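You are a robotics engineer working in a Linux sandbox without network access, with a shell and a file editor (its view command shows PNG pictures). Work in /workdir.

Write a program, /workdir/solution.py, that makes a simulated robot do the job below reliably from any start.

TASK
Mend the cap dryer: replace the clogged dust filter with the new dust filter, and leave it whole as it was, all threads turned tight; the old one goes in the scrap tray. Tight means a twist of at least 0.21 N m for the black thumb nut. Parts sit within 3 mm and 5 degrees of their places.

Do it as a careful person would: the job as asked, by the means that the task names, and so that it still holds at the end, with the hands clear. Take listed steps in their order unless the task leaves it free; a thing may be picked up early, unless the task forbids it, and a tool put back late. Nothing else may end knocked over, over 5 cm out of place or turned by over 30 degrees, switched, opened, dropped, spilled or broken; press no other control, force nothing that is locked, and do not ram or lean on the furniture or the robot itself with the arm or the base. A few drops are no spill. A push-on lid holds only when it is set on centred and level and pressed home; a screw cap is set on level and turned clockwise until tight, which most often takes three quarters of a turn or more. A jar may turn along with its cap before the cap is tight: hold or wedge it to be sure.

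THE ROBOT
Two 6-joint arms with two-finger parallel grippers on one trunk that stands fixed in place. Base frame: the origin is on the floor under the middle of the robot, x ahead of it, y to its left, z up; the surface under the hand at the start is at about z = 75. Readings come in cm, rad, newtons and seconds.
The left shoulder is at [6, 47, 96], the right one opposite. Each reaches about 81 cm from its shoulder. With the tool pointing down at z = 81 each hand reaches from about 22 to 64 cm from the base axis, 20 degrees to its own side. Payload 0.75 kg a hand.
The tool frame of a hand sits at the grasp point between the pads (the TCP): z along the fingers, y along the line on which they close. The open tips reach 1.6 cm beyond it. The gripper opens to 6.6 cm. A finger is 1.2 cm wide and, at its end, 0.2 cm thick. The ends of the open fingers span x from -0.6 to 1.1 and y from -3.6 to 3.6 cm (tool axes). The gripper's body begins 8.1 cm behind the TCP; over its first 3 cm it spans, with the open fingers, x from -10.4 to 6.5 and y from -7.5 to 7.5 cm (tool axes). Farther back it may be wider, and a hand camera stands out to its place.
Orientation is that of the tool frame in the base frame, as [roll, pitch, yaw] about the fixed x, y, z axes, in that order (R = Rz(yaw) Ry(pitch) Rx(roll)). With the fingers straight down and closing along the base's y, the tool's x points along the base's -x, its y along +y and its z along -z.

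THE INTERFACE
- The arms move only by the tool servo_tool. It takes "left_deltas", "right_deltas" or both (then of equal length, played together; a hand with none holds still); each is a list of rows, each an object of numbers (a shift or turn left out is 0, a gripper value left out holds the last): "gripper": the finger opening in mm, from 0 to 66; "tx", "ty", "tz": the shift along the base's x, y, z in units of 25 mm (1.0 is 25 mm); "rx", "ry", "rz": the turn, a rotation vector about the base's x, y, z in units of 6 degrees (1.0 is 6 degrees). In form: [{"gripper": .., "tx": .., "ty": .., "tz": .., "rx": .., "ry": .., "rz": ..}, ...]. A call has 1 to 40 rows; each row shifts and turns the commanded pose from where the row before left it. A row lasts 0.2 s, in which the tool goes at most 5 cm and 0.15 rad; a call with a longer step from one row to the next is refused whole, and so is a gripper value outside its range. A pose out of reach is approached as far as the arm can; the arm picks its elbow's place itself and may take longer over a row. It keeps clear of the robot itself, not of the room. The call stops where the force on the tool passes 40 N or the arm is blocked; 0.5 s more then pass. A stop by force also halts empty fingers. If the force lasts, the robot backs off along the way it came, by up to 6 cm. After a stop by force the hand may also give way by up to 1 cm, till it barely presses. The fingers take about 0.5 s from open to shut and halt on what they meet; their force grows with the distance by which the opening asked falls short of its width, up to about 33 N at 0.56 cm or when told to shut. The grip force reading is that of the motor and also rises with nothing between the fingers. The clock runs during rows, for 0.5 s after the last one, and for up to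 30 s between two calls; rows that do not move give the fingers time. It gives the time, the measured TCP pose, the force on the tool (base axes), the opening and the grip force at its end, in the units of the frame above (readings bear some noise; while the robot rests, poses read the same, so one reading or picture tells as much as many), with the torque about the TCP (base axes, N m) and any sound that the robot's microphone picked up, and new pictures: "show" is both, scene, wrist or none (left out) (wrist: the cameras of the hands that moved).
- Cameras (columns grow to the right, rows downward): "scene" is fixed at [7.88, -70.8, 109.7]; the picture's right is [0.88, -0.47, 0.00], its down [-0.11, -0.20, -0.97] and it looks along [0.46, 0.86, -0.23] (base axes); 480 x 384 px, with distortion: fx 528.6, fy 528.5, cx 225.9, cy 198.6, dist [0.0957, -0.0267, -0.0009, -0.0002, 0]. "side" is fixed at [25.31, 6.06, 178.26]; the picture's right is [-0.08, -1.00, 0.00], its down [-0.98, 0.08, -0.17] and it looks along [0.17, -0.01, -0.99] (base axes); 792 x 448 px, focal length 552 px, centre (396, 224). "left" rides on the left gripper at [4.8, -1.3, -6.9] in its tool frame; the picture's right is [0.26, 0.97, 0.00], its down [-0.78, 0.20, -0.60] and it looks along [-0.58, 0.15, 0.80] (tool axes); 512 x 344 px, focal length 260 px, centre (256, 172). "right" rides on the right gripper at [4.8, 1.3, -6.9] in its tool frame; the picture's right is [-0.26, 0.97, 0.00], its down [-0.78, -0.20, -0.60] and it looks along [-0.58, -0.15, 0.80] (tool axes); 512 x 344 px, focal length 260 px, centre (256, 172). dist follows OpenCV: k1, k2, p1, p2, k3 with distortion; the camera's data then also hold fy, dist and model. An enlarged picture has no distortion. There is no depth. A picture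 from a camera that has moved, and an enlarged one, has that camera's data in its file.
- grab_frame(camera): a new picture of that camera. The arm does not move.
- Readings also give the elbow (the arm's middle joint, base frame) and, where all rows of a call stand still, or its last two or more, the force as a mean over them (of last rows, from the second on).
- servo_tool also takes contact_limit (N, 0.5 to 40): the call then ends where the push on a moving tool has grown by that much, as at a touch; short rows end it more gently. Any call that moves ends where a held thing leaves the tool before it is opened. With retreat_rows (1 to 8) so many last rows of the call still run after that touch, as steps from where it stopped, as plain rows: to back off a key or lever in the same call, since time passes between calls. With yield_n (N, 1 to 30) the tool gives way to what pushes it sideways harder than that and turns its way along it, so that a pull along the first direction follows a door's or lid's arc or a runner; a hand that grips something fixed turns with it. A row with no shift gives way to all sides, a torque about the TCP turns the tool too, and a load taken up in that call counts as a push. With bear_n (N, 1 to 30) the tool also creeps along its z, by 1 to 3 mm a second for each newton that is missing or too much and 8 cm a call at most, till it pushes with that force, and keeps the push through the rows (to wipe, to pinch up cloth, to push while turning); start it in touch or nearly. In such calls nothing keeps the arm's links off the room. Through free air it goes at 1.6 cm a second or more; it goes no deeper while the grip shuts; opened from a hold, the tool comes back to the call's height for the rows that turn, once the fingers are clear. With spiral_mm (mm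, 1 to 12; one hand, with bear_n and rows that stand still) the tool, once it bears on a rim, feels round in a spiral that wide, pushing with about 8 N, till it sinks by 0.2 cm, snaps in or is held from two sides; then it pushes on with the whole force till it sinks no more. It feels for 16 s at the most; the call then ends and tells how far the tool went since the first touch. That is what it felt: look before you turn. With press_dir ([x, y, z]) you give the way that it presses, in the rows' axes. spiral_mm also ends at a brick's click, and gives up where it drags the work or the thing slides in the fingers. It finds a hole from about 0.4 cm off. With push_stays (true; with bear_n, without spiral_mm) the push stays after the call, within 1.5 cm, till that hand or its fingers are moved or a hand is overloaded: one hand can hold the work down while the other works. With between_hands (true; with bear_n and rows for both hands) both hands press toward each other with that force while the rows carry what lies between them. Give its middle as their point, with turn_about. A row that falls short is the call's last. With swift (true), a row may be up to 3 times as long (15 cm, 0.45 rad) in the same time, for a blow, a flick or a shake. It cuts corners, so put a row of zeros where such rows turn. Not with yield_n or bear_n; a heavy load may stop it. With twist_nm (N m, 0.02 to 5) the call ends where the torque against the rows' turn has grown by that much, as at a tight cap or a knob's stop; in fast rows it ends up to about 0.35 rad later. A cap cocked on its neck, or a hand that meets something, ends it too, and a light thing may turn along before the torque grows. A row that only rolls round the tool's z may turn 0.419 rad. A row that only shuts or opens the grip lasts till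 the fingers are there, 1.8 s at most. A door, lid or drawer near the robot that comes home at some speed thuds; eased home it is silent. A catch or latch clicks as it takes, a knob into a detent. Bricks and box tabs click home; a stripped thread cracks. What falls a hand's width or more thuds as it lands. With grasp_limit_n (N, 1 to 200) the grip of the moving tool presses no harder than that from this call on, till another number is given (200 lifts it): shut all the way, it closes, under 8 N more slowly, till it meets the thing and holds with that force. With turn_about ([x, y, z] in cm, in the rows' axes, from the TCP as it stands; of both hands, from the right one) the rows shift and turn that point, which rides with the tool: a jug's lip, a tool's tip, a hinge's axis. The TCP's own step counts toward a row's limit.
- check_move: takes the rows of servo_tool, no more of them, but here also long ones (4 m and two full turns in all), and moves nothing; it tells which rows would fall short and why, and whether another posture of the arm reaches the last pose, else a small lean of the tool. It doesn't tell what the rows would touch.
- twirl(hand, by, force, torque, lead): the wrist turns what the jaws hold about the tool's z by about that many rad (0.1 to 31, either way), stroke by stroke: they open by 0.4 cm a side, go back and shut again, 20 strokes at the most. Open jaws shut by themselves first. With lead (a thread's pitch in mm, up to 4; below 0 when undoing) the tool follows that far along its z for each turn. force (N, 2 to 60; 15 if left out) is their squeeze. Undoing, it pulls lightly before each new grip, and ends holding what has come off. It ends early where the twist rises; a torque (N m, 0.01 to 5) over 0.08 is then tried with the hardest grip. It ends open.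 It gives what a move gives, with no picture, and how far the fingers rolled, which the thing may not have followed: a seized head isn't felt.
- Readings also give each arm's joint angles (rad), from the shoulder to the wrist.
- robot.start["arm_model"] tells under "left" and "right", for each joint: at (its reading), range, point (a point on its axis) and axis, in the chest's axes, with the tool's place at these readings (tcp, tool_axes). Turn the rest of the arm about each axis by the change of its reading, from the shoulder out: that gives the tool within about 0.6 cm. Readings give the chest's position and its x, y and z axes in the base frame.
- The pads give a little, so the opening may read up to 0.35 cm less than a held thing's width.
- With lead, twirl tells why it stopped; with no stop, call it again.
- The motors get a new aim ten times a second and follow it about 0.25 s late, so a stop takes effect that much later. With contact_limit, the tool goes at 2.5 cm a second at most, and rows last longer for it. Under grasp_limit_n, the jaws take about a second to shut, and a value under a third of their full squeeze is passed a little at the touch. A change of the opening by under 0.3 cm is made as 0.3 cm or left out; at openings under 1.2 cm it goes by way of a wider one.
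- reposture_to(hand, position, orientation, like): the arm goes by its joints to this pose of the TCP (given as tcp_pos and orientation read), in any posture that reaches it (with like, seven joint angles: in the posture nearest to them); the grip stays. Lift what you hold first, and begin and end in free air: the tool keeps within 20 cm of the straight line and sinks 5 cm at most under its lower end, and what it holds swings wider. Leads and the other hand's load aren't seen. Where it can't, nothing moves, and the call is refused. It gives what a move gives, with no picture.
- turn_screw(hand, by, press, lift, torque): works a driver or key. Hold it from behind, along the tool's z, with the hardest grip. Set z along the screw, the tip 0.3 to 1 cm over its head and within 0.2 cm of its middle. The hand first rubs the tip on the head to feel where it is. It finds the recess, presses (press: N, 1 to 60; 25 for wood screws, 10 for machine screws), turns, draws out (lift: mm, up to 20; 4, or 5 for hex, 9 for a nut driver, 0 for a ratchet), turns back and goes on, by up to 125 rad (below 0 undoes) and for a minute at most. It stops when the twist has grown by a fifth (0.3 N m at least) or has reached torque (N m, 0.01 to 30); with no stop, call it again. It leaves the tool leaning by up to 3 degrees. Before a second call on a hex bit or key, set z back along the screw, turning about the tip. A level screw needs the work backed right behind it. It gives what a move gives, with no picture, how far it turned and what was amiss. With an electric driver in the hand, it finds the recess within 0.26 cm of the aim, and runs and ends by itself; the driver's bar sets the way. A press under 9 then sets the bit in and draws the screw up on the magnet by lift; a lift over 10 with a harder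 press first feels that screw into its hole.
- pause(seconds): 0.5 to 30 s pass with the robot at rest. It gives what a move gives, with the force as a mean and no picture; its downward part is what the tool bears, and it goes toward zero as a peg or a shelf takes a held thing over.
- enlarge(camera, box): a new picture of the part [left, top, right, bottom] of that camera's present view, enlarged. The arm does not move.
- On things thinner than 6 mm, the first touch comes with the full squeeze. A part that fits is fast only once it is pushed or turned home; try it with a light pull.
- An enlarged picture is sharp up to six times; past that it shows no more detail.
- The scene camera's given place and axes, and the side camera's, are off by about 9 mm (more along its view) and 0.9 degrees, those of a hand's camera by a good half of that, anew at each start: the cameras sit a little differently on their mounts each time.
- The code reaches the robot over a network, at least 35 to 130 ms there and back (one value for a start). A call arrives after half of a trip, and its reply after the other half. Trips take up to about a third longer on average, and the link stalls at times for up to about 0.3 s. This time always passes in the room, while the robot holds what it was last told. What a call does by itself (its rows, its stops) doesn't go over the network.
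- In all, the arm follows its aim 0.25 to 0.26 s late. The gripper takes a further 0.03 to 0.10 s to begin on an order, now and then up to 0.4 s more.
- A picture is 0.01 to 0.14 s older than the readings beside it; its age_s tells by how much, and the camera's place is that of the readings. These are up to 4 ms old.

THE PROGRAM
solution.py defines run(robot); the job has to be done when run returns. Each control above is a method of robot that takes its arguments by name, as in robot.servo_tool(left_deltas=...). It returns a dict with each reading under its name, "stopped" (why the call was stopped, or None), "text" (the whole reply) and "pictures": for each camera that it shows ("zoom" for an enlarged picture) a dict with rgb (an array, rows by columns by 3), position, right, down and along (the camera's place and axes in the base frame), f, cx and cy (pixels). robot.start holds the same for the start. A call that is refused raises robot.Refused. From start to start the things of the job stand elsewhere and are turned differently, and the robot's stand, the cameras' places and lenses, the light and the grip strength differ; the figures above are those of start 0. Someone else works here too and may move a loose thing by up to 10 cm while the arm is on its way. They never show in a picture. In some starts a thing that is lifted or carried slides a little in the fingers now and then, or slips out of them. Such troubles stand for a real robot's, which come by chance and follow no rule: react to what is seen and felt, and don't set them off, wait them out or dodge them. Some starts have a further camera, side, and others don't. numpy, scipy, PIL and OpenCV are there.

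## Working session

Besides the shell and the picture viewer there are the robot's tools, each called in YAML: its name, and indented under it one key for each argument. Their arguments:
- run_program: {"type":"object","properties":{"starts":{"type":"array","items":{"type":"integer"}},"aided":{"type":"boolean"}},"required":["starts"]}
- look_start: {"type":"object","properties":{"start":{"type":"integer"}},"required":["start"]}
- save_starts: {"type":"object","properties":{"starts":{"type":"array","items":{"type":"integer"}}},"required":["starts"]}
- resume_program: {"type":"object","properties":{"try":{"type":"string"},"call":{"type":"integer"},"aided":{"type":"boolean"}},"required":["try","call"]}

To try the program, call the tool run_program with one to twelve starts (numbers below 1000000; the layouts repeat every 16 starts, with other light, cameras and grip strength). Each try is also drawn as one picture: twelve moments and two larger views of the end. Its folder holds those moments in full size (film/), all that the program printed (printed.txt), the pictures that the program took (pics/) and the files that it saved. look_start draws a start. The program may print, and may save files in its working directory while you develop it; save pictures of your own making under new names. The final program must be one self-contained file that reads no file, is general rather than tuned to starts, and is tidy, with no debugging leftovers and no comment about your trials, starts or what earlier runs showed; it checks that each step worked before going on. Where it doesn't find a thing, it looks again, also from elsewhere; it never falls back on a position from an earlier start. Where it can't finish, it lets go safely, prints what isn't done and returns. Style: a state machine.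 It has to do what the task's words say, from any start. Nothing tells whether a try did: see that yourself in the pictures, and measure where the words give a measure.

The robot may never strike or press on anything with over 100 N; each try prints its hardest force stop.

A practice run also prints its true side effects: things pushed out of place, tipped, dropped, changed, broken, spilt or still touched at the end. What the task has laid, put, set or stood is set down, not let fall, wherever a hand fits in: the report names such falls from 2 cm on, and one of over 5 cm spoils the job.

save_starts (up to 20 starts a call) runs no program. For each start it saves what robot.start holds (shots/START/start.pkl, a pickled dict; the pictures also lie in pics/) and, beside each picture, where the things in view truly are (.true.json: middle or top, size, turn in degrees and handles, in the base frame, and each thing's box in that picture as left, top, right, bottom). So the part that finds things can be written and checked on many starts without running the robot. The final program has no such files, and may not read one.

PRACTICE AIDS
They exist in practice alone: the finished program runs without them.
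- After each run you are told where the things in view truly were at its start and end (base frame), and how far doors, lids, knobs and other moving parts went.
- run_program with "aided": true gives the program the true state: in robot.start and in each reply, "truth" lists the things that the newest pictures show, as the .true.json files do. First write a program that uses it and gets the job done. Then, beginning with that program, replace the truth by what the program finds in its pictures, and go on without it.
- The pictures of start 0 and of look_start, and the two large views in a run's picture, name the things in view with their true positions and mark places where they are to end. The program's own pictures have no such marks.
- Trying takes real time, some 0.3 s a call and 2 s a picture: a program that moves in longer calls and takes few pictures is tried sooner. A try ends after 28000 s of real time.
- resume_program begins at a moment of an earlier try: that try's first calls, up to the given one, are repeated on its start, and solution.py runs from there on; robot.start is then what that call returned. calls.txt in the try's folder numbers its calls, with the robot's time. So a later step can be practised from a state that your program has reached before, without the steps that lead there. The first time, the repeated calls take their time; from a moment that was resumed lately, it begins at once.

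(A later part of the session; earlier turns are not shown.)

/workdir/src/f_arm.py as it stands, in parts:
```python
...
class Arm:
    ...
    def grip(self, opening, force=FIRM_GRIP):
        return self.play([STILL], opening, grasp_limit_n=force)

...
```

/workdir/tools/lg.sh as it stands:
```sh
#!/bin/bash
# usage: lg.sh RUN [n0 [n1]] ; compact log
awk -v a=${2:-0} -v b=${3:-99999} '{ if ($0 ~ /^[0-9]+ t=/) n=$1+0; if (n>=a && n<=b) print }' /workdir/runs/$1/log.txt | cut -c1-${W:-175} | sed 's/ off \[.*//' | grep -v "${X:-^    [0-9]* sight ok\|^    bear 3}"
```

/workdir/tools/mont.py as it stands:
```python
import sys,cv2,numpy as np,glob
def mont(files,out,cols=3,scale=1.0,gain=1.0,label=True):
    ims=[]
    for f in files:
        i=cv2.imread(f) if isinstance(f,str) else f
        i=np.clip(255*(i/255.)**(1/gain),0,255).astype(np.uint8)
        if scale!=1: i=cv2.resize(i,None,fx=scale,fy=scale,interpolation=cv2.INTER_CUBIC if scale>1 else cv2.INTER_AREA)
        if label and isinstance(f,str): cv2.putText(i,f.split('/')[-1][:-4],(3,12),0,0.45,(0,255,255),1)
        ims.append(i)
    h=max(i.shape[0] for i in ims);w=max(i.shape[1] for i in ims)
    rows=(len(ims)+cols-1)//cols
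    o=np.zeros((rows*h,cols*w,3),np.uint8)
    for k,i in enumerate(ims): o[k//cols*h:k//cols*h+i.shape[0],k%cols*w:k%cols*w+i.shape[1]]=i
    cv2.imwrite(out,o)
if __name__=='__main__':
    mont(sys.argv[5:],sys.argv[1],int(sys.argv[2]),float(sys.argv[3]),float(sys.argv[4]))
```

```bash
cd /workdir; W=230 X='^    bear 3' tools/lg.sh 035_start27 0 170
```

```text
0 t=0 real=0 SURVEY dome cage 
    mount 0.90 [-0.61  0.17  0.51] [-0.4  0.3  0.4]
    12 find_dryer 0.78/229 [-0.45  0.53  0.4 ] [1.2 1.3 4.8] at [53.22 14.48 76.2 ] tilt 3.4 0.8s
    12 find_dryer 0.78/228 [0.63 0.19 0.39] [ 0.5 -2.1 -5. ] at [53.2  14.51 76.19] tilt 3.2 0.9s
    12 find_dryer 0.78/228 [ 0.63 -0.87  0.38] [-2.4 -2.  -5.1] at [53.2  14.55 76.18] tilt 3.1 0.9s
    12 sight ok 0.78/230 tool rel [-0.79 -1.42 -0.09] [ 2.8 -1.6 -0. ] dryer [51.79 16.46 75.76] 66.3
    12 sight ok 0.79/228 tool rel [ 0.    0.   -0.02] [ 0.  0. -0.] dryer [51.82 16.53 75.76] 66.9
    15 sight ok 0.74/270 tool rel [ 0.3   0.   -0.04] [-0.2 -0.2 -0.3] dryer [51.66 16.58 75.76] 67.4
    mount 0.98 [-0.26  0.21 -0.71] [ 0.1  0.  -0.3]
    25 sight ok 0.71/272 tool rel [-0.3   0.45  0.07] [ 1.5 -0.9 -1.8] dryer [51.9  16.93 75.79] 67.8
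    28 sight FAILED 1.00/12 tool rel [0. 0. 0.] [0. 0. 0.] dryer [51.9  16.93 75.79] 67.8
    28 find_loose 0.96/102 [-10.32  20.51  -0.  ] [ 0.2  0.2 -0. ] at [36.88 21.51 75.8 ] tilt 0.3 1.6s
    28 find_loose 0.96/88 [-10.51  20.29   0.12] [-0.  -0.1 -0. ] at [36.69 21.29 75.92] tilt 0.1 1.5s
    28 find_loose 0.93/70 [-10.24  20.64  -0.08] [-0.2  0.5  0. ] at [36.96 21.64 75.72] tilt 0.5 1.4s
28 t=50 real=42 CHOOSE dome cage [([52.2, 16.4, 93.1], -113.0, 0), ([52.2, 16.4, 81.5], -113.0, 0)]
28 t=50 real=42 PLAN dome cage 
29 t=67 real=49 APPROACH dome cage left -> BOARD lean 10
    32 sight ok 0.75/229 tool rel [ 0.1   0.01 -0.01] [ 0.1 -0.2  0. ] dryer [51.89 16.94 75.79] 67.8
    35 sight ok 0.74/216 tool rel [-0.01 -0.01  0.  ] [-0. -0. -0.] dryer [51.89 16.93 75.8 ] 67.8
35 t=77 real=61 GRASP dome cage 
    39 sight ok 0.72/222 tool rel [ 0.01  0.   -0.  ] [-0.  -0.   0.1] dryer [51.88 16.94 75.8 ] 67.8
43 t=89 real=68 LIFT dome cage 
    47 inspect_hold 0.71/205 [0.01 0.01 0.01] [ 0.   0.1 -0. ] at [52.09 16.8  95.97] tilt 0.3 1.1s
47 t=94 real=73 CARRY dome cage 
50 t=106 real=82 SET_DOWN dome cage 
    52 inspect_hold 0.77/224 [-0.   -0.01  0.  ] [-0.1  0.1 -0. ] at [35.36  2.62 77.27] tilt 1.0 1.2s
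    pressed [ 0.17 -0.3  -0.65] [-1.2 -0.9 -0.2] part in dryer [-19.9    9.33   0.13] F [-1.2  0.8  5.2] 4.4s
55 t=113 real=89 RELEASE dome cage 
    60 find_loose 0.82/304 [-0.07  0.11  0.07] [-0.1 -0.3  0. ] at [35.66  2.14 75.87] tilt 0.3 1.5s
60 t=118 real=93 CHOOSE dome cage [([35.8, 1.8, 79.7], -106.0, 0), ([52.2, 16.4, 81.5], -113.0, 0)]
60 t=118 real=93 CHOOSE first thumb nut [([55.4, 23.9, 82.5], -113.0, 0), ([49.0, 8.9, 82.5], -113.0, 0), ([52.2, 16.4, 81.5], -113.0, 0)]
60 t=118 real=93 UNSCREW first thumb nut 
    strokes left lean 8
    64 sight ok 0.84/125 tool rel [ 0.11 -0.05 -0.16] [0.2 0.  0.5] dryer [51.85 16.9  75.79] 67.4
    67 sight ok 0.74/110 tool rel [ 0.01 -0.03  0.06] [-0.1  0.1  0. ] dryer [51.85 16.89 75.8 ] 67.6
    wind [-0.4 40.   3. ] out 0.19 rise 0.00 nut-axis [-0.07  0.03 -0.41] [ 0.04 -0.08 -0.09] true [48.8, 8.9, 82.5] -51.0 True
    wind [-0.8] out 0.69 rise 0.00 nut-axis [-0.03 -0.01 -0.39] [-0.07 -0.08  0.09] true [48.6, 8.9, 82.6] 134.0 True
    wind [-0.8] out 1.19 rise 0.00 nut-axis [-0.26 -0.17  0.34] [ 0.09 -0.33 -0.07] true [48.6, 8.7, 82.6] -42.0 True
    wind [-0.8] out 1.69 rise 0.08 nut-axis [ 0.08 -0.27  0.5 ] [-0.05 -0.2  -0.07] true [48.5, 8.6, 82.7] 138.0 True
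    wind [-0.8] out 2.19 rise 0.13 nut-axis [ 0.12 -0.25 -0.08] [ 0.12 -0.25 -0.08] true [48.3, 8.5, 82.7] -43.0 True
    wind [-0.8] out 2.69 rise 0.17 nut-axis [ 0.08 -0.28  0.41] [ 0.05 -0.22 -0.24] true [48.5, 8.3, 82.8] 136.0 True
    wind [-0.8] out 3.19 rise 0.22 nut-axis [-0.1   0.02 -0.21] [ 0.09 -0.41 -0.31] true [48.7, 8.1, 82.8] -42.0 True
    wind [-0.8] out 3.69 rise 0.27 nut-axis [-0.02 -0.17  0.34] [ 0.07 -0.1  -0.04] true [48.5, 8.0, 82.9] 138.0 True
    wind [-0.8] out 4.19 rise 0.30 nut-axis [-0.04 -0.1   0.71] [ 0.11 -0.27 -0.08] true [48.6, 7.8, 82.9] -43.0 True
    wind [-0.8] out 4.69 rise 0.36 nut-axis [ 0.02 -0.15  0.14] [ 0.11 -0.1  -0.19] true [48.3, 7.7, 83.0] 140.0 True
    wind [-0.8] out 5.19 rise 0.42 nut-axis [ 0.15 -0.38  0.06] [ 0.09 -0.33 -0.  ] true [48.2, 7.6, 83.0] -43.0 True
    wind [-0.8] out 5.69 rise 0.46 nut-axis [ 0.   -0.12  0.51] [ 0.1  -0.33 -0.1 ] true [48.2, 7.5, 83.1] 138.0 True
    wind [-0.8] out 6.19 rise 0.50 nut-axis [ 0.1  -0.32 -0.2 ] [-0.13  0.08  0.28] true [51.3, 4.5, 82.6] 116.0 True
    147 see_nut 0.23/19 [-0.04  0.29 -0.27] [-0.1  0.  -0. ] at [47.61  8.14 82.03] tilt 0.1 0.3s
    see_nut failed 0.2222222222222222
147 t=365 real=283 RECOVER first thumb nut !!!!!! the first thumb nut doesn't show on its stud
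149 t=370 real=285 SEARCH first thumb nut 
    152 sight ok 0.88/121 tool rel [ 0.01 -0.05 -0.06] [ 0.1  0.2 -0.3] dryer [50.94 15.36 75.79] 66.3
    152 <genexpr> 0.40/22 [-0.21  0.17  0.11] [ 0.1 -0.2  0. ] at [47.43  8.02 82.39] tilt 0.2 0.4s
    152 <genexpr> 0.43/24 [-0.3  0.3 -0.1] [-0.6 -0.5 -0. ] at [47.34  8.15 83.69] tilt 0.8 0.4s
    157 sight ok 0.85/210 tool rel [-0.24  0.06  0.07] [-0.1  0.1 -0.1] dryer [50.94 15.37 75.81] 66.2
    157 <genexpr> 0.33/15 [ 0.5  -0.36 -0.01] [-0.1  0.1  0. ] at [48.13  7.51 82.3 ] tilt 0.1 0.3s
    157 <genexpr> 0.40/19 [0.63 0.17 0.02] [-0.1 -0.5  0. ] at [48.26  8.04 83.83] tilt 0.5 0.3s
    160 sight ok 0.80/106 tool rel [-0.02 -0.   -0.12] [ 0.1 -0.2  0.2] dryer [50.95 15.36 75.8 ] 66.1
    160 <genexpr> 0.38/16 [-0.75  0.19 -0.02] [ 0.1 -0.1 -0. ] at [46.89  8.06 82.28] tilt 0.2 0.3s
    160 <genexpr> 0.29/12 [0.13 0.18 0.05] [-0.2  0.2 -0. ] at [47.76  8.04 83.85] tilt 0.3 0.3s
    163 sight ok 0.86/172 tool rel [ 0.09 -0.04  0.18] [-0.2 -0.2 -0.2] dryer [50.96 15.36 75.8 ] 66.1
    163 <genexpr> 0.34/14 [0.06 0.29 0.03] [ 0.   0.2 -0. ] at [47.7   8.16 82.33] tilt 0.2 0.3s
    163 <genexpr> 0.39/16 [0.07 0.53 0.03] [ 0.   0.2 -0. ] at [47.7   8.4  83.83] tilt 0.2 0.3s
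163 t=423 real=338 GIVE_UP first thumb nut !!!!!! the first thumb nut can't be found
Stopped, because the first thumb nut can't be found. Not done: first thumb nut to the board; second thumb nut to the board; air hood to the board; filter guard to the board; charcoal filter to the board; clogged dust filter to the
```

View /workdir/runs/035_start27/film.png

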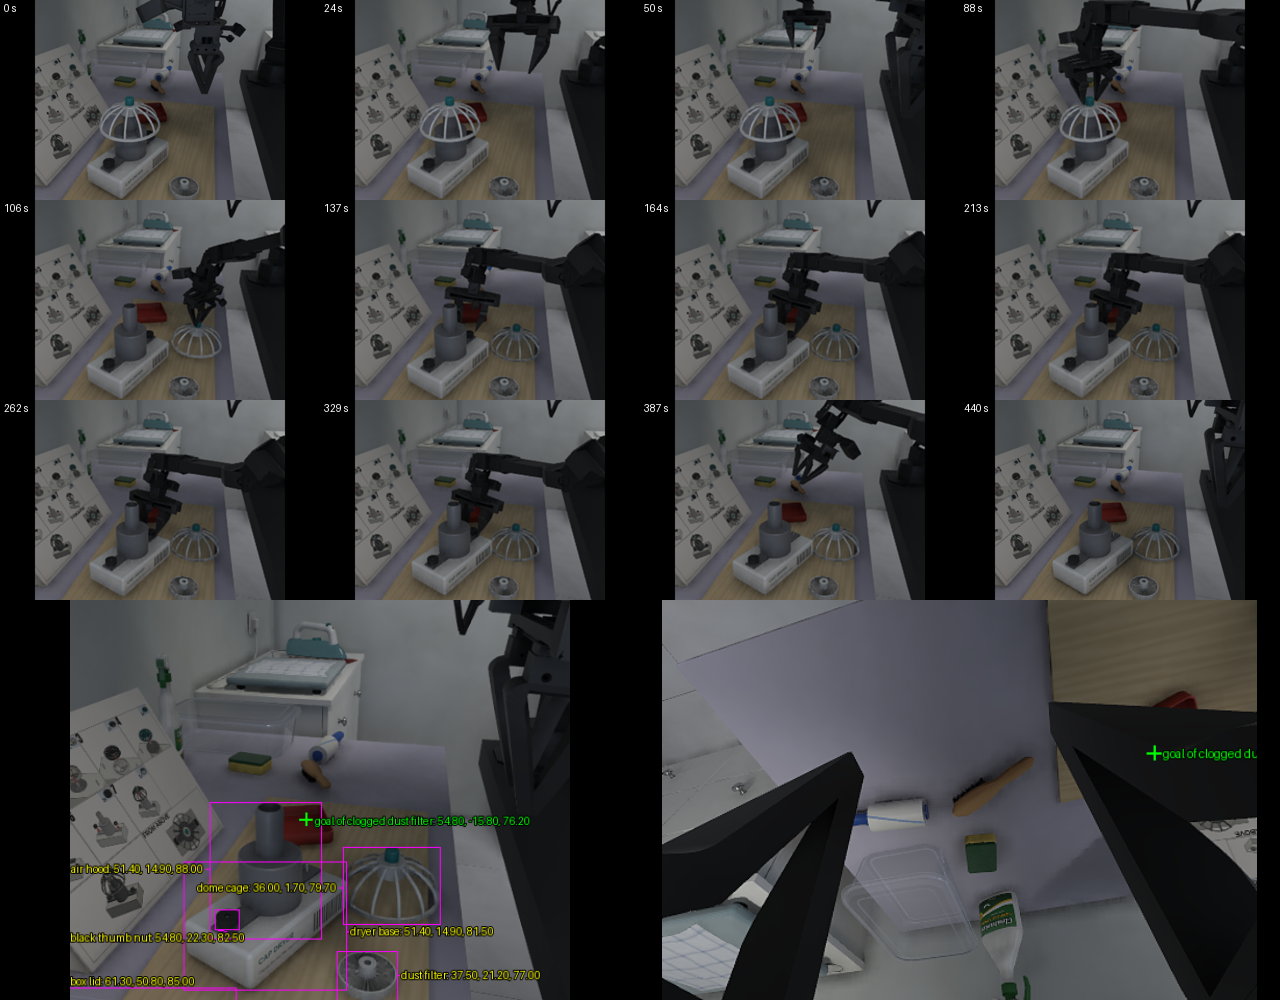

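```bash
cd /workdir; ls runs/035_start27/o01[3-6]*.jpg; sed -n '136,150p' runs/035_start27/rows.txt | cut -c1-260; rm -f v/m.png; python3 tools/mont.py v/m.png 2 1 1.0 $(ls runs/035_start27/o01[3-5]*.jpg | tail -5 | head -4)
```

```text
runs/035_start27/o0130.jpg
runs/035_start27/o0135.jpg
runs/035_start27/o0141.jpg
runs/035_start27/o0147.jpg
runs/035_start27/o0152.jpg
runs/035_start27/o0157.jpg
runs/035_start27/o0160.jpg
runs/035_start27/o0163.jpg
```

View /workdir/v/m.png

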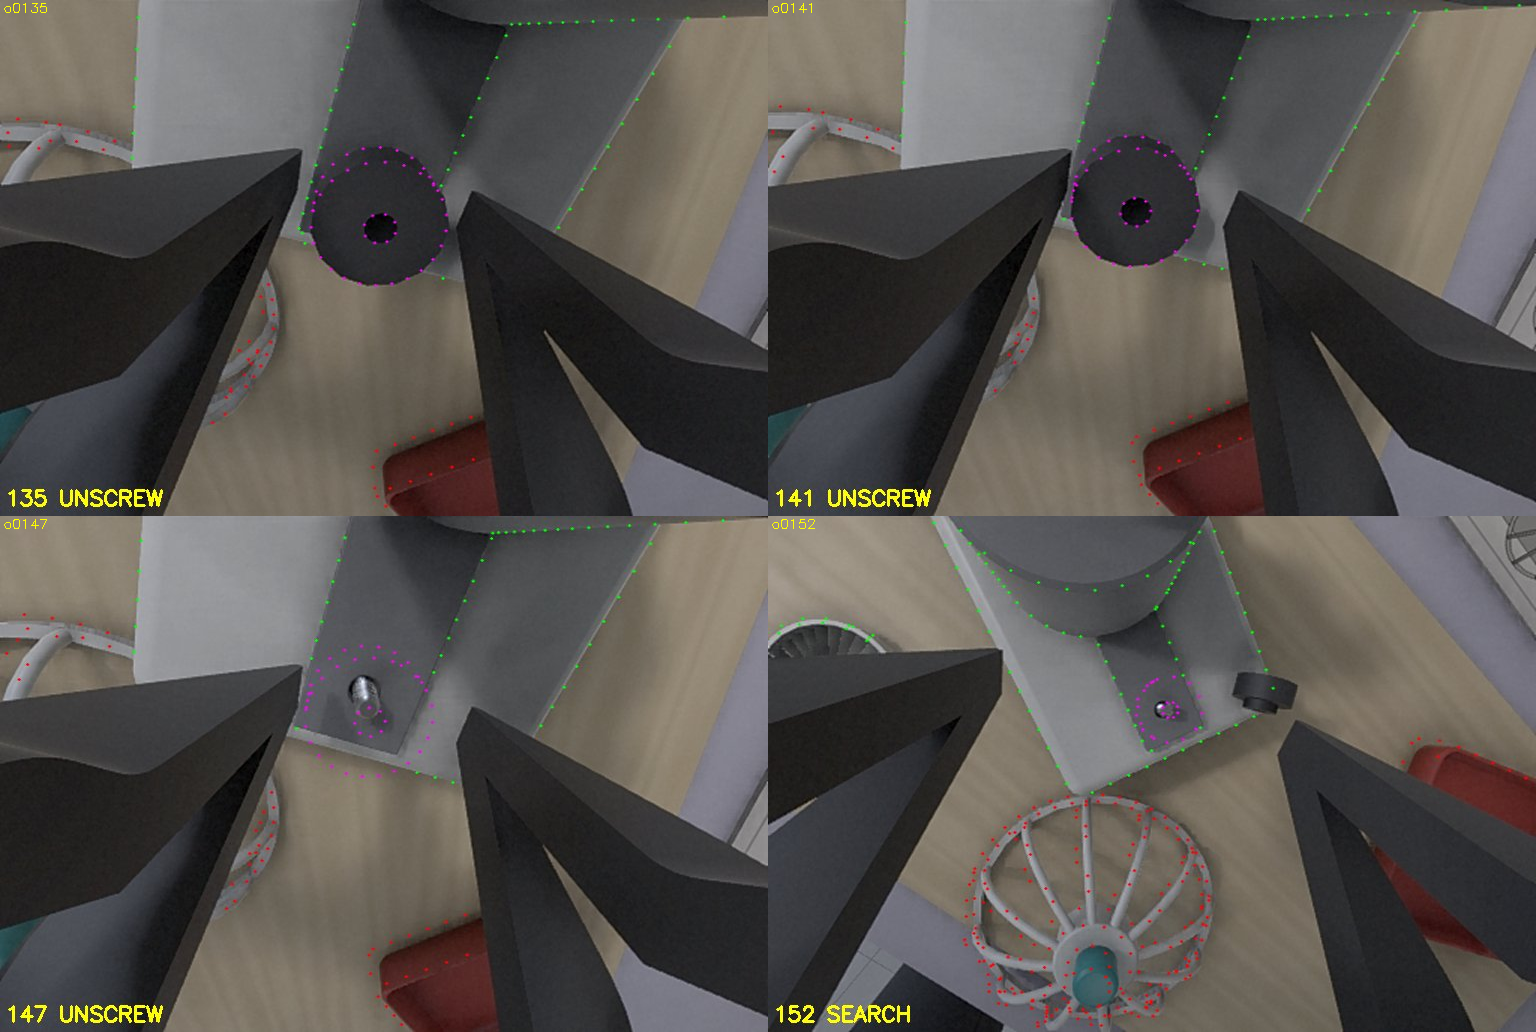

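```bash
cd /workdir; grep -n "" runs/035_start27/rows.txt | awk -F: '{split($2,a," "); if (a[1]>=125 && a[1]<=148) print}' | cut -d: -f2- | sed 's/grasp_limit_n/gl/' | cut -c1-250; echo; W=200 tools/lg.sh 035_start16 | grep -v "sight ok\|inspect_hold 0.[6-9]\|find_loose 0.[6-9]" | sed -n 1,90p
```

```text
125 298.7 l 1 [-0.23  0.01 -0.69  0.52  0.97  0.97]   | [48.27, 7.15, 84.61] F [-3.5, 4.5, -0.1] M [0.09, 0.03, -0.01] w 3.84 q [0.799, 0.941, 0.0, 0.778, -0.127, 1.393, -1.126] 
126 299.5 l 1 [ 0.   -0.06 -0.17 -0.17  0.04  0.4 ]   | [48.2, 7.05, 84.6] F [0.6, -1.1, 1.4] M [0.24, 0.11, 0.0] w 3.84 q [0.799, 0.941, 0.0, 0.778, -0.12, 1.393, -1.124] 
127 300.3 l 1 [ 0.03  0.08 -0.19  0.28 -0.08  0.3 ]   | [48.32, 7.03, 84.66] F [-13.2, 14.3, -0.1] M [-0.28, -0.12, -0.05] w 3.84 q [0.799, 0.944, 0.0, 0.771, -0.124, 1.395, -1.11] 
128 312.4 l 33 [ 0.07 -0.18  0.84 -0.67 -0.49  0.11] 38.0 {'gl': 8.0} | [48.26, 6.95, 84.46] F [0.5, 0.3, -2.6] M [0.02, -0.06, 0.04] w 3.84 q [0.799, 0.949, 0.0, 0.766, -0.124, 1.396, -1.103] 
129 313.2 l 1 [0. 0. 0. 0. 0. 0.]   | [48.27, 6.95, 84.47] F [3.9, -3.5, -0.9] M [0.03, -0.07, 0.04] w 3.84 q [0.799, 0.949, 0.0, 0.764, -0.124, 1.396, -1.103] 
131 316.5 l 1 [-0.21 -0.12  0.45 -0.13 -0.29 -2.  ]   | [48.19, 7.04, 84.35] F [15.0, -17.0, -1.9] M [0.09, 0.2, 0.07] w 3.84 q [0.799, 0.941, 0.0, 0.787, -0.124, 1.381, -1.131] 
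132 317.3 l 1 [-0.04 -0.07  0.06  0.09 -0.04  0.01]   | [48.21, 7.01, 84.53] F [-2.0, 3.0, -3.9] M [-0.21, -0.14, 0.03] w 3.84 q [0.799, 0.939, 0.0, 0.785, -0.124, 1.382, -1.131] 
133 329.3 l 33 [-0.03  0.15 -0.58  0.3   0.45  0.15] 38.0 {'gl': 8.0} | [47.88, 6.96, 84.03] F [15.1, -16.6, -1.2] M [0.24, 0.14, 0.03] w 3.84 q [0.805, 0.946, 0.0, 0.787, -0.126, 1.386, -1.129] 
134 330.1 l 1 [0. 0. 0. 0. 0. 0.]   | [47.88, 6.96, 84.05] F [11.1, -12.3, -2.4] M [0.13, 0.05, 0.03] w 3.84 q [0.805, 0.946, 0.0, 0.787, -0.124, 1.386, -1.131] 
136 332.8 l 2 [ 0.04 -0.17  0.85 -0.45 -0.59 -0.17]   | [47.93, 6.97, 84.29] F [1.7, -2.3, -5.5] M [-0.17, -0.22, 0.0] w 3.84 q [0.805, 0.941, 0.0, 0.789, -0.124, 1.388, -1.131] 
137 333.6 l 1 [ 0.05 -0.05  0.25 -0.15 -0.31 -0.12]   | [48.06, 7.0, 84.66] F [1.6, -0.5, -6.4] M [-0.25, -0.13, 0.01] w 3.84 q [0.805, 0.939, 0.0, 0.782, -0.129, 1.393, -1.131] 
138 334.4 l 1 [-0.13  0.03 -0.9   0.31  0.63  0.03]   | [48.08, 6.89, 84.66] F [6.4, -5.5, -1.1] M [0.17, 0.08, 0.0] w 3.84 q [0.805, 0.939, 0.0, 0.78, -0.127, 1.388, -1.129] 
139 346.1 l 33 [ 0.11  0.05  0.15 -0.01 -0.17  0.19] 38.0 {'gl': 8.0} | [48.14, 6.71, 84.81] F [10.8, -11.9, 0.0] M [0.24, 0.12, 0.08] w 3.76 q [0.806, 0.942, 0.0, 0.768, -0.131, 1.395, -1.127] 
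140 346.9 l 1 [0. 0. 0. 0. 0. 0.]   | [48.14, 6.71, 84.81] F [11.1, -11.8, -0.4] M [0.22, 0.1, 0.07] w 3.76 q [0.806, 0.942, 0.0, 0.768, -0.131, 1.393, -1.127] 
142 349.9 l 1 [-0.38 -0.11  0.22 -0.33  0.13  0.35]   | [47.89, 6.89, 84.41] F [15.8, -17.7, -2.1] M [0.26, 0.1, -0.01] w 3.76 q [0.806, 0.937, 0.0, 0.792, -0.127, 1.382, -1.124] 
143 350.7 l 1 [-0.03 -0.06 -0.09  0.09  0.08  0.18]   | [47.81, 6.85, 84.39] F [14.5, -15.7, -2.1] M [0.24, 0.16, -0.02] w 3.76 q [0.806, 0.935, 0.0, 0.794, -0.124, 1.381, -1.121] 
144 351.5 l 1 [-0.1   0.14 -0.71  0.83  0.61 -0.08]   | [47.74, 6.9, 84.33] F [3.5, -3.7, -1.3] M [-0.14, -0.06, -0.02] w 3.76 q [0.806, 0.935, 0.0, 0.799, -0.124, 1.381, -1.121] 
145 364.4 l 33 [ 0.12 -0.01  0.54 -0.49 -0.31  0.12] 38.0 {'gl': 8.0} | [47.74, 6.59, 84.84] F [11.1, -11.8, 0.2] M [0.24, 0.14, 0.01] w 3.84 q [0.812, 0.932, 0.0, 0.785, -0.126, 1.389, -1.117] 
146 365.2 l 1 [0. 0. 0. 0. 0. 0.]   | [47.74, 6.6, 84.84] F [10.9, -11.0, 0.3] M [0.24, 0.15, 0.04] w 3.84 q [0.812, 0.932, 0.0, 0.787, -0.126, 1.388, -1.117] 
148 368.2 l 1 [0. 0. 0. 0. 0. 0.] 41.0 {'gl': 40.0} | [47.74, 6.62, 84.85] F [8.7, -10.0, -0.3] M [0.09, 0.13, 0.04] w 4.1 q [0.812, 0.932, 0.0, 0.787, -0.126, 1.388, -1.117] 

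0 t=0 real=0 SURVEY dome cage 
    mount 0.96 [ 0.93  0.31 -0.71] [ 0.2  0.2 -0. ]
    12 find_dryer 0.68/285 [-0.34  0.55 -0.83] [2.3 1.4 0.5] at [45.26  7.16 74.97] tilt 2.4 1.2s
    12 find_dryer 0.27/110 [-0.12 -0.58  0.01] [-1.   0.8 -7.4] at [46.23  7.89 75.81] tilt 5.4 1.1s
    12 find_dryer 0.29/110 [ 0.58 -0.54 -0.39] [-0.3 -0.9 -0.3] at [43.94  8.68 75.41] tilt 7.6 1.2s
    mount 0.94 [-0.59  0.06  0.27] [-0.1  0.2 -0.1]
    28 find_loose 0.54/38 [24.61 -1.51 -0.01] [-0.4 -0.1 -0. ] at [69.82  2.76 75.79] tilt 0.4 1.2s
28 t=55 real=48 CHOOSE dome cage [([44.8, 5.8, 93.1], -51.0, 0), ([44.8, 5.8, 81.5], -51.0, 0)]
28 t=55 real=48 PLAN dome cage 
29 t=75 real=58 APPROACH dome cage left -> BOARD lean 15
35 t=87 real=69 GRASP dome cage 
41 t=98 real=76 LIFT dome cage 
45 t=103 real=80 CARRY dome cage 
48 t=114 real=90 SET_DOWN dome cage 
    pressed [ 0.18  0.01 -0.56] [-0.2 -0.7  0.1] part in dryer [  5.83 -18.62   0.03] F [-2.1  0.8  6.5] 4.5s
53 t=122 real=97 RELEASE dome cage 
58 t=127 real=103 CHOOSE dome cage [([55.2, 22.3, 79.7], -31.0, 0), ([44.8, 5.8, 81.5], -51.0, 0)]
58 t=127 real=103 CHOOSE first thumb nut [([39.6, 12.2, 82.5], -51.0, 0), ([50.0, -0.5, 82.5], -51.0, 0), ([44.8, 5.8, 81.5], -51.0, 0)]
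58 t=127 real=103 UNSCREW first thumb nut 
    strokes right lean 17
    wind [-0.4 40.   3. ] out 0.19 rise 0.00 nut-axis [ 0.01 -0.    0.02] [ 0.01 -0.    0.02] true [50.0, -0.7, 82.5] 15.0 True
    wind [-0.8] out 0.69 rise 0.05 nut-axis [-0.06  0.08 -0.1 ] [-0.07  0.15  0.15] true [49.7, -1.1, 82.6] 167.0 True
    wind [-0.8] out 1.19 rise 0.10 nut-axis [-0.36 -0.28  0.25] [-0.06 -0.07 -0.08] true [49.6, -1.2, 82.6] -11.0 True
    wind [-0.8] out 1.69 rise 0.13 nut-axis [-0.08 -0.18 -0.2 ] [-0.08 -0.06  0.04] true [49.2, -1.7, 82.7] 166.0 True
    wind [-0.8] out 2.19 rise 0.18 nut-axis [-0.49 -0.48  0.21] [ 0.12 -0.05 -0.03] true [49.0, -1.9, 82.7] -13.0 True
    wind [-0.8] out 2.69 rise 0.24 nut-axis [-0.11 -0.26  0.01] [ 0.02 -0.07  0.03] true [48.8, -2.2, 82.8] 163.0 True
    wind [-0.8] out 3.19 rise 0.30 nut-axis [-0.37 -0.17  0.19] [-0.01 -0.18 -0.07] true [48.6, -2.4, 82.8] -16.0 True
    wind [-0.8] out 3.69 rise 0.34 nut-axis [-0.24 -0.27  0.04] [ 0.09 -0.03 -0.14] true [48.5, -2.4, 82.8] 124.0 True
    wind [-0.8] out 4.19 rise 0.40 nut-axis [-0.21 -0.47 -0.86] [ 0.06 -0.17 -0.1 ] true [48.5, -2.5, 82.9] -64.0 True
    wind [-0.8] out 4.69 rise 0.43 nut-axis [-0.14 -0.4  -0.4 ] [0.17 0.   0.46] true [48.1, -2.8, 82.9] 116.0 True
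    wind [-0.8] out 5.19 rise 0.45 nut-axis [-0.11 -0.37  0.49] [ 0.12 -0.18  0.04] true [48.1, -2.9, 83.0] -66.0 True
    wind [-0.8] out 5.69 rise 0.54 nut-axis [-0.18 -0.3  -0.33] [ 0.12 -0.16  0.07] true [48.0, -3.0, 83.0] 116.0 True
    wind [-0.8] out 6.19 rise 0.58 nut-axis [-0.03 -0.33 -0.1 ] [ 0.16 -0.06  0.05] true [47.8, -3.1, 83.1] -143.0 True
    wind [-0.8] out 6.69 rise 0.59 nut-axis [-0.26 -0.28 -0.9 ] [ 0.   -0.11 -0.5 ] true [47.8, -3.2, 83.1] -67.0 True
151 t=390 real=308 CHOOSE first thumb nut [([40.0, 11.2, 82.5], -62.0, 0), ([47.8, -3.2, 83.1], -58.0, 0), ([43.9, 4.0, 81.5], -62.0, 0)]
151 t=390 real=308 PLAN first thumb nut 
151 t=390 real=311 APPROACH first thumb nut right -> BOARD lean 15
157 t=400 real=320 GRASP first thumb nut 
164 t=410 real=327 LIFT first thumb nut 
    169 <genexpr> 0.82/65 [-0.04 -0.07  0.01] [ 0.  -0.  -0.3] at [43.94  4.03 75.89] tilt 0.1 0.7s
    169 <genexpr> 0.43/23 [ 0.44  0.05 -0.  ] [ 0.   0.  -0.4] at [44.4   4.19 76.8 ] tilt 5.0 0.7s
172 t=418 real=337 CARRY first thumb nut 
174 t=426 real=344 SET_DOWN first thumb nut 
    pressed [ 0.21  0.16 -0.37] [ 0.1 -0.4 -0.2] part in dryer [-13.    10.64   0.04] F [-5.9 -5.7  6.1] 4.6s
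179 t=433 real=351 RELEASE first thumb nut 
184 t=437 real=355 CHOOSE first thumb nut [([40.0, 11.2, 82.5], -62.0, 0), ([40.7, -12.5, 76.5], -28.0, 0), ([43.9, 3.9, 81.5], -62.0, 0)]
184 t=437 real=355 CHOOSE second thumb nut [([40.0, 11.2, 82.5], -62.0, 0), ([40.7, -12.5, 76.5], -28.0, 0), ([43.9, 3.9, 81.5], -62.0, 0)]
184 t=437 real=355 UNSCREW second thumb nut 
    strokes left lean 14
    wind [-0.4 40.   3. ] out 0.19 rise 0.00 nut-axis [ 0.04 -0.1   0.17] [ 0.09 -0.06  0.02] true [39.8, 11.2, 82.5] 2.0 True
    wind [-0.8] out 0.69 rise 0.05 nut-axis [ 0.05  0.12 -0.  ] [ 0.07 -0.03  0.01] true [39.9, 11.2, 82.6] 178.0 True
    wind [-0.8] out 1.19 rise 0.12 nut-axis [-0.06  0.11 -0.11] [ 0.18 -0.23 -0.11] true [39.5, 11.4, 82.6] -1.0 True
    wind [-0.8] out 1.69 rise 0.16 nut-axis [-0.13 -0.04 -0.23] [ 0.18 -0.2   0.1 ] true [39.5, 11.4, 82.7] 178.0 True
    wind [-0.8] out 2.19 rise 0.20 nut-axis [-0.27  0.1  -0.34] [ 0.08 -0.02  0.  ] true [39.4, 11.5, 82.7] -1.0 True
    wind [-0.8] out 2.69 rise 0.23 nut-axis [ 0.01 -0.07  0.01] [-0.08  0.02  0.01] true [39.4, 11.5, 82.8] 179.0 True
    wind [-0.8] out 3.19 rise 0.31 nut-axis [-0.14  0.05  0.03] [ 0.02 -0.05  0.06] true [39.2, 11.6, 82.8] -1.0 True
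    wind [-0.8] out 3.69 rise 0.37 nut-axis [ 0.02 -0.03  0.12] [-0.03  0.15  0.07] true [39.3, 11.6, 82.9] 180.0 True
    wind [-0.8] out 4.19 rise 0.37 nut-axis [-0.17  0.13 -0.06] [-0.08  0.15 -0.04] true [39.3, 11.6, 82.9] -1.0 True
    wind [-0.8] out 4.69 rise 0.45 nut-axis [ 0.   -0.03  0.17] [-0.16  0.08 -0.01] true [39.7, 11.6, 83.0] 179.0 True
    wind [-0.8] out 5.19 rise 0.48 nut-axis [-0.54  0.13 -0.43] [ 0.02 -0.12 -0.02] true [39.5, 11.7, 83.0] -1.0 True
    wind [-0.8] out 5.69 rise 0.54 nut-axis [-0.06 -0.09  0.09] [ 0.07 -0.04  0.08] true [39.5, 11.7, 83.1] 179.0 True
    wind [-0.8] out 6.19 rise 0.57 nut-axis [-0.17  0.1  -0.08] [ 0.   -0.05  0.07] true [39.3, 11.8, 83.1] 0.0 True
    wind [-0.8] out 6.69 rise 0.65 nut-axis [ 0.01 -0.04  0.2 ] [0.09 0.02 0.06] true [39.3, 11.8, 83.1] -180.0 True
278 t=720 real=560 CHOOSE second thumb nut [([39.3, 11.8, 83.1], -180.0, 0), ([40.5, -12.3, 76.5], -28.0, 0), ([43.3, 4.7, 81.5], -61.0, 0)]
278 t=720 real=560 PLAN second thumb nut 
278 t=720 real=563 APPROACH second thumb nut left -> BOARD lean 5
286 t=734 real=574 GRASP second thumb nut 
294 t=745 real=582 LIFT second thumb nut 
    298 <genexpr> 0.71/107 [-0.02  0.03  0.  ] [ 0.1  0.2 -0. ] at [43.53  5.02 75.81] tilt 0.2 0.7s
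    298 <genexpr> 0.45/61 [-0.12  0.31 -0.  ] [-0.   0.  -0.3] at [43.45  5.27 76.72] tilt 5.0 0.6s
301 t=752 real=589 CARRY second thumb nut 
304 t=760 real=596 SET_DOWN second thumb nut 
    pressed [ 0.07 -0.13 -0.71] [-0.2 -0.  -0.1] part in dryer [ 5.42 10.75 -0.2 ] F [-4.1  8.6  8. ] 4.4s
309 t=767 real=602 RELEASE second thumb nut 
314 t=772 real=606 CHOOSE second thumb nut [([31.2, 4.2, 76.5], 151.0, 0), ([40.5, -12.3, 76.5], -28.0, 0), ([43.3, 4.7, 81.5], -61.0, 0)]
314 t=772 real=606 CHOOSE air hood [([43.4, 4.7, 88.0], -60.0, 0), ([43.3, 4.7, 81.5], -61.0, 0)]
314 t=772 real=606 PLAN air hood 
314 t=772 real=610 APPROACH air hood left -> BOARD lean 15
321 t=791 real=622 GRASP air hood 
330 t=803 real=629 LIFT air hood 
334 t=808 real=633 CARRY air hood 
337 t=818 real=641 SET_DOWN air hood 
    pressed [-0.03 -0.1  -0.8 ] [-0.2 -0.   0. ] part in dryer [17.64  1.88 -0.02] F [ 1.3 -1.5  7.2] 4.6s
342 t=825 real=648 RELEASE air hood 
347 t=831 real=653 CHOOSE air hood [([32.8, 19.0, 82.5], 44.0, 0), ([43.3, 4.7, 81.5], -61.0, 0)]
347 t=831 real=653 CHOOSE filter guard [([43.4, 4.7, 86.6], -61.0, 0), ([43.3, 4.7, 81.5], -61.0, 0)]
347 t=831 real=653 PLAN filter guard 
347 t=831 real=654 APPROACH filter guard left -> BOARD lean 5
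354 t=845 real=664 GRASP filter guard 
362 t=854 real=670 LIFT filter guard 
```

```bash
cd /workdir; awk '$1>=59 && $1<=151' runs/035_start16/rows.txt | sed 's/grasp_limit_n/gl/; s/ M \[[^]]*\]//' | cut -c1-220 | python3 -c "
import sys,re,numpy as np
C=np.zeros(6)
for l in sys.stdin:
    m=re.findall(r'\[([^\]]*)\]',l); d=np.array(m[0].split(),float); p=np.array(m[1].split(','),float); F=np.array(m[2].split(','),float); q=np.array(m[3].split(','),float)
    C+=d; n=l.split()[0]; k=l.split()[3]
    if not d.any(): continue
    print(n,k.rjust(2),'d',np.array2string(d[:3],precision=2,floatmode='fixed',sign=' '),'C',np.array2string(C[:3],precision=2,floatmode='fixed',sign=' '),'p',np.array2string(p,precision=2,floatmode='fixed'),'p-C',np.array2string(p-C[:3],precision=2,floatmode='fixed'),'F',F,q[[0,1,3,4,5]])
"
```

```text
59 22 d [-26.62  19.76  23.43] C [-26.62  19.76  23.43] p [ 28.69  42.14 110.96] p-C [55.31 22.38 87.53] F [ 0.7  0.1 -6.1] [ 0.234 -0.438  1.834 -0.026  1.695]
60 25 d [ 22.60  40.54 -23.61] C [-4.02 60.30 -0.18] p [49.87 -1.45 86.21] p-C [ 53.89 -61.75  86.39] F [-13.3 -13.   -0.9] [0.763 0.911 0.813 0.147 1.103]
63  1 d [ 0.50 -0.15  0.82] C [-3.52 60.15  0.64] p [50.16 -1.52 85.48] p-C [ 53.68 -61.67  84.84] F [14.  13.4 -1.6] [0.756 0.915 0.836 0.161 1.066]
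66  1 d [-0.40 -0.05 -1.76] C [-3.92 60.10 -1.12] p [50.00 -1.64 85.30] p-C [ 53.92 -61.74  86.42] F [-12.7 -13.5  -0.1] [0.756 0.986 0.691 0.152 1.213]
67  1 d [ 0.02  0.12 -0.12] C [-3.90 60.22 -1.24] p [50.06 -1.64 85.15] p-C [ 53.96 -61.86  86.39] F [-14.1 -14.1  -1.3] [0.756 1.002 0.661 0.148 1.234]
68  3 d [-0.09  0.09 -1.26] C [-3.99 60.31 -2.50] p [49.96 -1.36 84.32] p-C [ 53.95 -61.67  86.82] F [2.5 1.9 3.1] [0.761 1.011 0.675 0.147 1.208]
71  3 d [ 0.11 -0.17 -0.39] C [-3.88 60.14 -2.89] p [49.94 -1.43 83.88] p-C [ 53.82 -61.57  86.77] F [-0.8 -0.4  2.3] [0.764 1.012 0.686 0.133 1.197]
72  1 d [ 0.21  0.07  0.86] C [-3.67 60.21 -2.03] p [49.89 -1.43 83.85] p-C [ 53.56 -61.64  85.88] F [-7.4 -7.8 -0.7] [0.764 1.012 0.684 0.134 1.201]
73  1 d [ 0.12 -0.06  0.19] C [-3.55 60.15 -1.84] p [49.97 -1.47 83.89] p-C [ 53.52 -61.62  85.73] F [ 5.3  6.  -0.9] [0.759 1.012 0.684 0.148 1.201]
76 19 d [-0.06  0.02 -0.10] C [-3.61 60.17 -1.94] p [50.05 -1.65 83.94] p-C [ 53.66 -61.82  85.88] F [-0.2 -0.6 -0.5] [0.754 1.012 0.682 0.155 1.204]
79  3 d [ 0.01  0.05  0.77] C [-3.60 60.22 -1.17] p [50.00 -1.76 83.48] p-C [ 53.60 -61.98  84.65] F [15.8 13.8 -3.2] [0.759 1.007 0.707 0.136 1.183]
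80  2 d [ 0.07  0.02  0.56] C [-3.53 60.24 -0.61] p [49.96 -1.70 83.83] p-C [ 53.49 -61.94  84.44] F [ 0.8  0.3 -5.5] [0.761 1.004 0.702 0.136 1.192]
81  1 d [-0.06  0.02 -0.05] C [-3.59 60.26 -0.66] p [49.92 -1.63 84.06] p-C [ 53.51 -61.89  84.72] F [ 2.7  2.7 -3.7] [0.761 1.004 0.695 0.141 1.201]
84  1 d [ 0.02 -0.08 -0.38] C [-3.57 60.18 -1.04] p [49.92 -1.60 84.04] p-C [ 53.49 -61.78  85.08] F [16.7 15.  -1.3] [0.761 1.002 0.702 0.143 1.194]
85  1 d [-0.05 -0.16 -0.79] C [-3.62 60.02 -1.83] p [49.85 -1.60 83.82] p-C [ 53.47 -61.62  85.65] F [-5.5 -4.7 -0.6] [0.761 1.002 0.709 0.145 1.185]
86  1 d [ 0.08 -0.07  0.03] C [-3.54 59.95 -1.80] p [49.85 -1.61 83.83] p-C [ 53.39 -61.56  85.63] F [ 0.7  1.1 -0.5] [0.761 1.002 0.709 0.145 1.187]
87 33 d [-0.03  0.19  0.65] C [-3.57 60.14 -1.15] p [50.02 -1.71 83.76] p-C [ 53.59 -61.85  84.91] F [16.7 16.1 -1.4] [0.756 1.009 0.696 0.148 1.194]
90  2 d [-0.30 -0.30  0.53] C [-3.87 59.84 -0.62] p [49.76 -2.00 84.09] p-C [ 53.63 -61.84  84.71] F [10.1  8.3 -3.9] [0.761 0.97  0.759 0.131 1.161]
91 33 d [-0.03 -0.15 -0.73] C [-3.90 59.69 -1.35] p [49.77 -2.10 84.24] p-C [ 53.67 -61.79  85.59] F [ 2.4  1.1 -2. ] [0.761 0.969 0.756 0.127 1.168]
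94  1 d [-0.02  0.01  0.67] C [-3.92 59.70 -0.68] p [49.67 -2.10 84.01] p-C [ 53.59 -61.80  84.69] F [16.9 16.1 -3.3] [0.761 0.967 0.768 0.131 1.159]
95 33 d [-0.11 -0.07 -0.72] C [-4.03 59.63 -1.40] p [49.76 -2.24 83.87] p-C [ 53.79 -61.87  85.27] F [13.7 12.9 -1.1] [0.759 0.967 0.771 0.129 1.157]
98  2 d [-0.41 -0.44  0.78] C [-4.44 59.19 -0.62] p [49.17 -2.70 84.22] p-C [ 53.61 -61.89  84.84] F [16.  14.9 -2.4] [0.763 0.92  0.853 0.124 1.119]
99  1 d [-0.02 -0.21 -1.56] C [-4.46 58.98 -2.18] p [49.22 -2.78 84.11] p-C [ 53.68 -61.76  86.29] F [ 0.3 -0.6  1.3] [0.763 0.918 0.859 0.119 1.114]
100 33 d [ 0.08  0.09  0.71] C [-4.38 59.07 -1.47] p [49.30 -2.77 84.11] p-C [ 53.68 -61.84  85.58] F [ 6.6  6.5 -1.2] [0.763 0.922 0.853 0.117 1.115]
103  1 d [-0.12 -0.03  0.63] C [-4.50 59.04 -0.84] p [49.10 -2.93 83.96] p-C [ 53.60 -61.97  84.80] F [15.9 15.1 -2.7] [0.763 0.915 0.869 0.117 1.112]
104  1 d [ 0.01  0.05  0.19] C [-4.49 59.09 -0.65] p [49.09 -2.86 84.10] p-C [ 53.58 -61.95  84.75] F [15.3 14.5 -2.8] [0.764 0.913 0.869 0.117 1.11 ]
105 33 d [-0.11 -0.06 -0.71] C [-4.60 59.03 -1.36] p [48.99 -2.77 83.99] p-C [ 53.59 -61.80  85.35] F [ 8.4  8.5 -3.2] [0.763 0.913 0.873 0.124 1.107]
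108  1 d [-0.10 -0.35  0.76] C [-4.70 58.68 -0.60] p [48.91 -3.12 84.25] p-C [ 53.61 -61.80  84.85] F [15.6 14.5 -2.1] [0.764 0.894 0.901 0.112 1.096]
109 33 d [-0.09 -0.07 -0.70] C [-4.79 58.61 -1.30] p [48.83 -3.17 84.17] p-C [ 53.62 -61.78  85.47] F [ 9.9 10.1 -0.7] [0.764 0.89  0.909 0.113 1.091]
112  1 d [-0.14 -0.14  1.00] C [-4.93 58.47 -0.30] p [48.66 -3.35 84.58] p-C [ 53.59 -61.82  84.88] F [15.1 15.1 -2.9] [0.77  0.867 0.939 0.098 1.077]
113  1 d [-0.22 -0.26 -1.70] C [-5.15 58.21 -2.00] p [48.29 -3.49 83.92] p-C [ 53.44 -61.70  85.92] F [8.1 7.9 0.1] [0.77  0.866 0.965 0.105 1.061]
114  1 d [ 0.34  0.05  0.29] C [-4.81 58.26 -1.71] p [48.51 -3.44 84.35] p-C [ 53.32 -61.70  86.06] F [-10.   -8.2  -0.8] [0.768 0.866 0.949 0.105 1.072]
115 33 d [ 0.02  0.13  0.70] C [-4.79 58.39 -1.01] p [48.99 -3.28 85.14] p-C [ 53.78 -61.67  86.15] F [6.4 6.  1.3] [0.763 0.869 0.92  0.11  1.089]
118  2 d [-0.52 -0.31 -1.28] C [-5.31 58.08 -2.29] p [48.43 -3.69 83.74] p-C [ 53.74 -61.77  86.03] F [7.7 6.7 0.7] [0.764 0.869 0.967 0.108 1.059]
119  2 d [ 0.27  0.24  0.31] C [-5.04 58.32 -1.98] p [48.65 -3.47 84.38] p-C [ 53.69 -61.79  86.36] F [-11.5 -10.1  -0.3] [0.764 0.869 0.944 0.108 1.073]
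120 33 d [ 0.12 -0.01  0.50] C [-4.92 58.31 -1.48] p [48.88 -3.36 84.71] p-C [ 53.80 -61.67  86.19] F [-1.8 -1.4 -0.2] [0.764 0.871 0.93  0.106 1.08 ]
123  2 d [-0.22 -0.04  0.28] C [-5.14 58.27 -1.20] p [48.61 -3.40 84.43] p-C [ 53.75 -61.67  85.63] F [10.1  9.3  0. ] [0.768 0.871 0.939 0.101 1.08 ]
124  1 d [ 0.01 -0.14 -0.13] C [-5.13 58.13 -1.33] p [48.40 -3.47 83.89] p-C [ 53.53 -61.60  85.22] F [13.3 12.9 -2.3] [0.768 0.871 0.956 0.106 1.065]
125  1 d [ 0.17 -0.02  0.43] C [-4.96 58.11 -0.90] p [48.42 -3.57 83.86] p-C [ 53.38 -61.68  84.76] F [ 6.3  6.5 -4.6] [0.768 0.871 0.958 0.103 1.066]
126 33 d [-0.21 -0.08 -0.88] C [-5.17 58.03 -1.78] p [48.49 -3.74 83.83] p-C [ 53.66 -61.77  85.61] F [ 0.5 -0.2 -2.2] [0.766 0.867 0.962 0.101 1.066]
129  2 d [-0.21 -0.14  1.15] C [-5.38 57.89 -0.63] p [48.26 -4.04 84.27] p-C [ 53.64 -61.93  84.90] F [14.3 14.2 -2.2] [0.768 0.841 1.    0.089 1.047]
130  1 d [-0.09  0.05 -1.09] C [-5.47 57.94 -1.72] p [48.24 -3.93 84.27] p-C [ 53.71 -61.87  85.99] F [-3.3 -2.8  0. ] [0.77  0.841 1.    0.091 1.045]
131 33 d [ 0.16 -0.00  0.69] C [-5.31 57.94 -1.03] p [48.40 -3.73 84.73] p-C [ 53.71 -61.67  85.76] F [ 7.   7.3 -1.3] [0.768 0.84  0.99  0.096 1.049]
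134  1 d [-0.25 -0.17 -0.15] C [-5.56 57.77 -1.18] p [48.19 -3.97 84.34] p-C [ 53.75 -61.74  85.52] F [10.1  9.6 -0.9] [0.768 0.84  1.002 0.093 1.047]
135 33 d [ 0.09 -0.06 -0.05] C [-5.47 57.71 -1.23] p [48.23 -3.99 84.56] p-C [ 53.70 -61.70  85.79] F [7.8 6.9 0.1] [0.768 0.838 0.997 0.093 1.054]
138  1 d [-0.25  0.17  0.80] C [-5.72 57.88 -0.43] p [48.02 -4.11 84.45] p-C [ 53.74 -61.99  84.88] F [14.9 12.9 -2.6] [0.77  0.827 1.021 0.093 1.038]
139  1 d [-0.19  0.08 -0.83] C [-5.91 57.96 -1.26] p [47.99 -4.09 84.49] p-C [ 53.90 -62.05  85.75] F [13.5 13.2 -2.8] [0.77  0.826 1.023 0.093 1.037]
140  1 d [-0.14  0.08 -0.46] C [-6.05 58.04 -1.72] p [47.92 -4.12 84.40] p-C [ 53.97 -62.16  86.12] F [11.7 11.7 -1.5] [0.77  0.826 1.028 0.094 1.035]
141 33 d [ 0.14  0.01  0.69] C [-5.91 58.05 -1.03] p [48.15 -3.90 85.38] p-C [ 54.06 -61.95  86.41] F [10.9 10.5 -1.1] [0.77  0.813 1.019 0.096 1.038]
144  2 d [-0.44 -0.16 -1.05] C [-6.35 57.89 -2.08] p [47.86 -4.03 84.95] p-C [ 54.21 -61.92  87.03] F [ 6.4  6.8 -0.7] [0.77  0.812 1.035 0.101 1.03 ]
145  2 d [-0.01 -0.00 -0.37] C [-6.36 57.89 -2.45] p [47.90 -4.11 84.94] p-C [ 54.26 -62.00  87.39] F [ 2.3  1.9 -0.4] [0.77  0.812 1.037 0.096 1.03 ]
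146  2 d [-0.09  0.04 -0.49] C [-6.45 57.93 -2.94] p [47.90 -4.12 84.94] p-C [ 54.35 -62.05  87.88] F [2.8 1.9 0.7] [0.77  0.812 1.037 0.094 1.03 ]
147 33 d [ 0.14  0.01  0.69] C [-6.31 57.94 -2.25] p [48.31 -4.42 85.35] p-C [ 54.62 -62.36  87.60] F [11.1  9.5  2.3] [0.761 0.806 1.035 0.098 1.033]
150  4 d [-0.67  0.19 -1.33] C [-6.98 58.13 -3.58] p [48.21 -4.09 85.44] p-C [ 55.19 -62.22  89.02] F [0.4 0.  0.8] [0.764 0.805 1.035 0.103 1.023]
151  2 d [-0.20  0.24  2.33] C [-7.18 58.37 -1.25] p [47.17 -4.09 85.43] p-C [ 54.35 -62.46  86.68] F [-0.7 -0.7 -5.2] [0.78  0.806 1.023 0.086 1.077]
```

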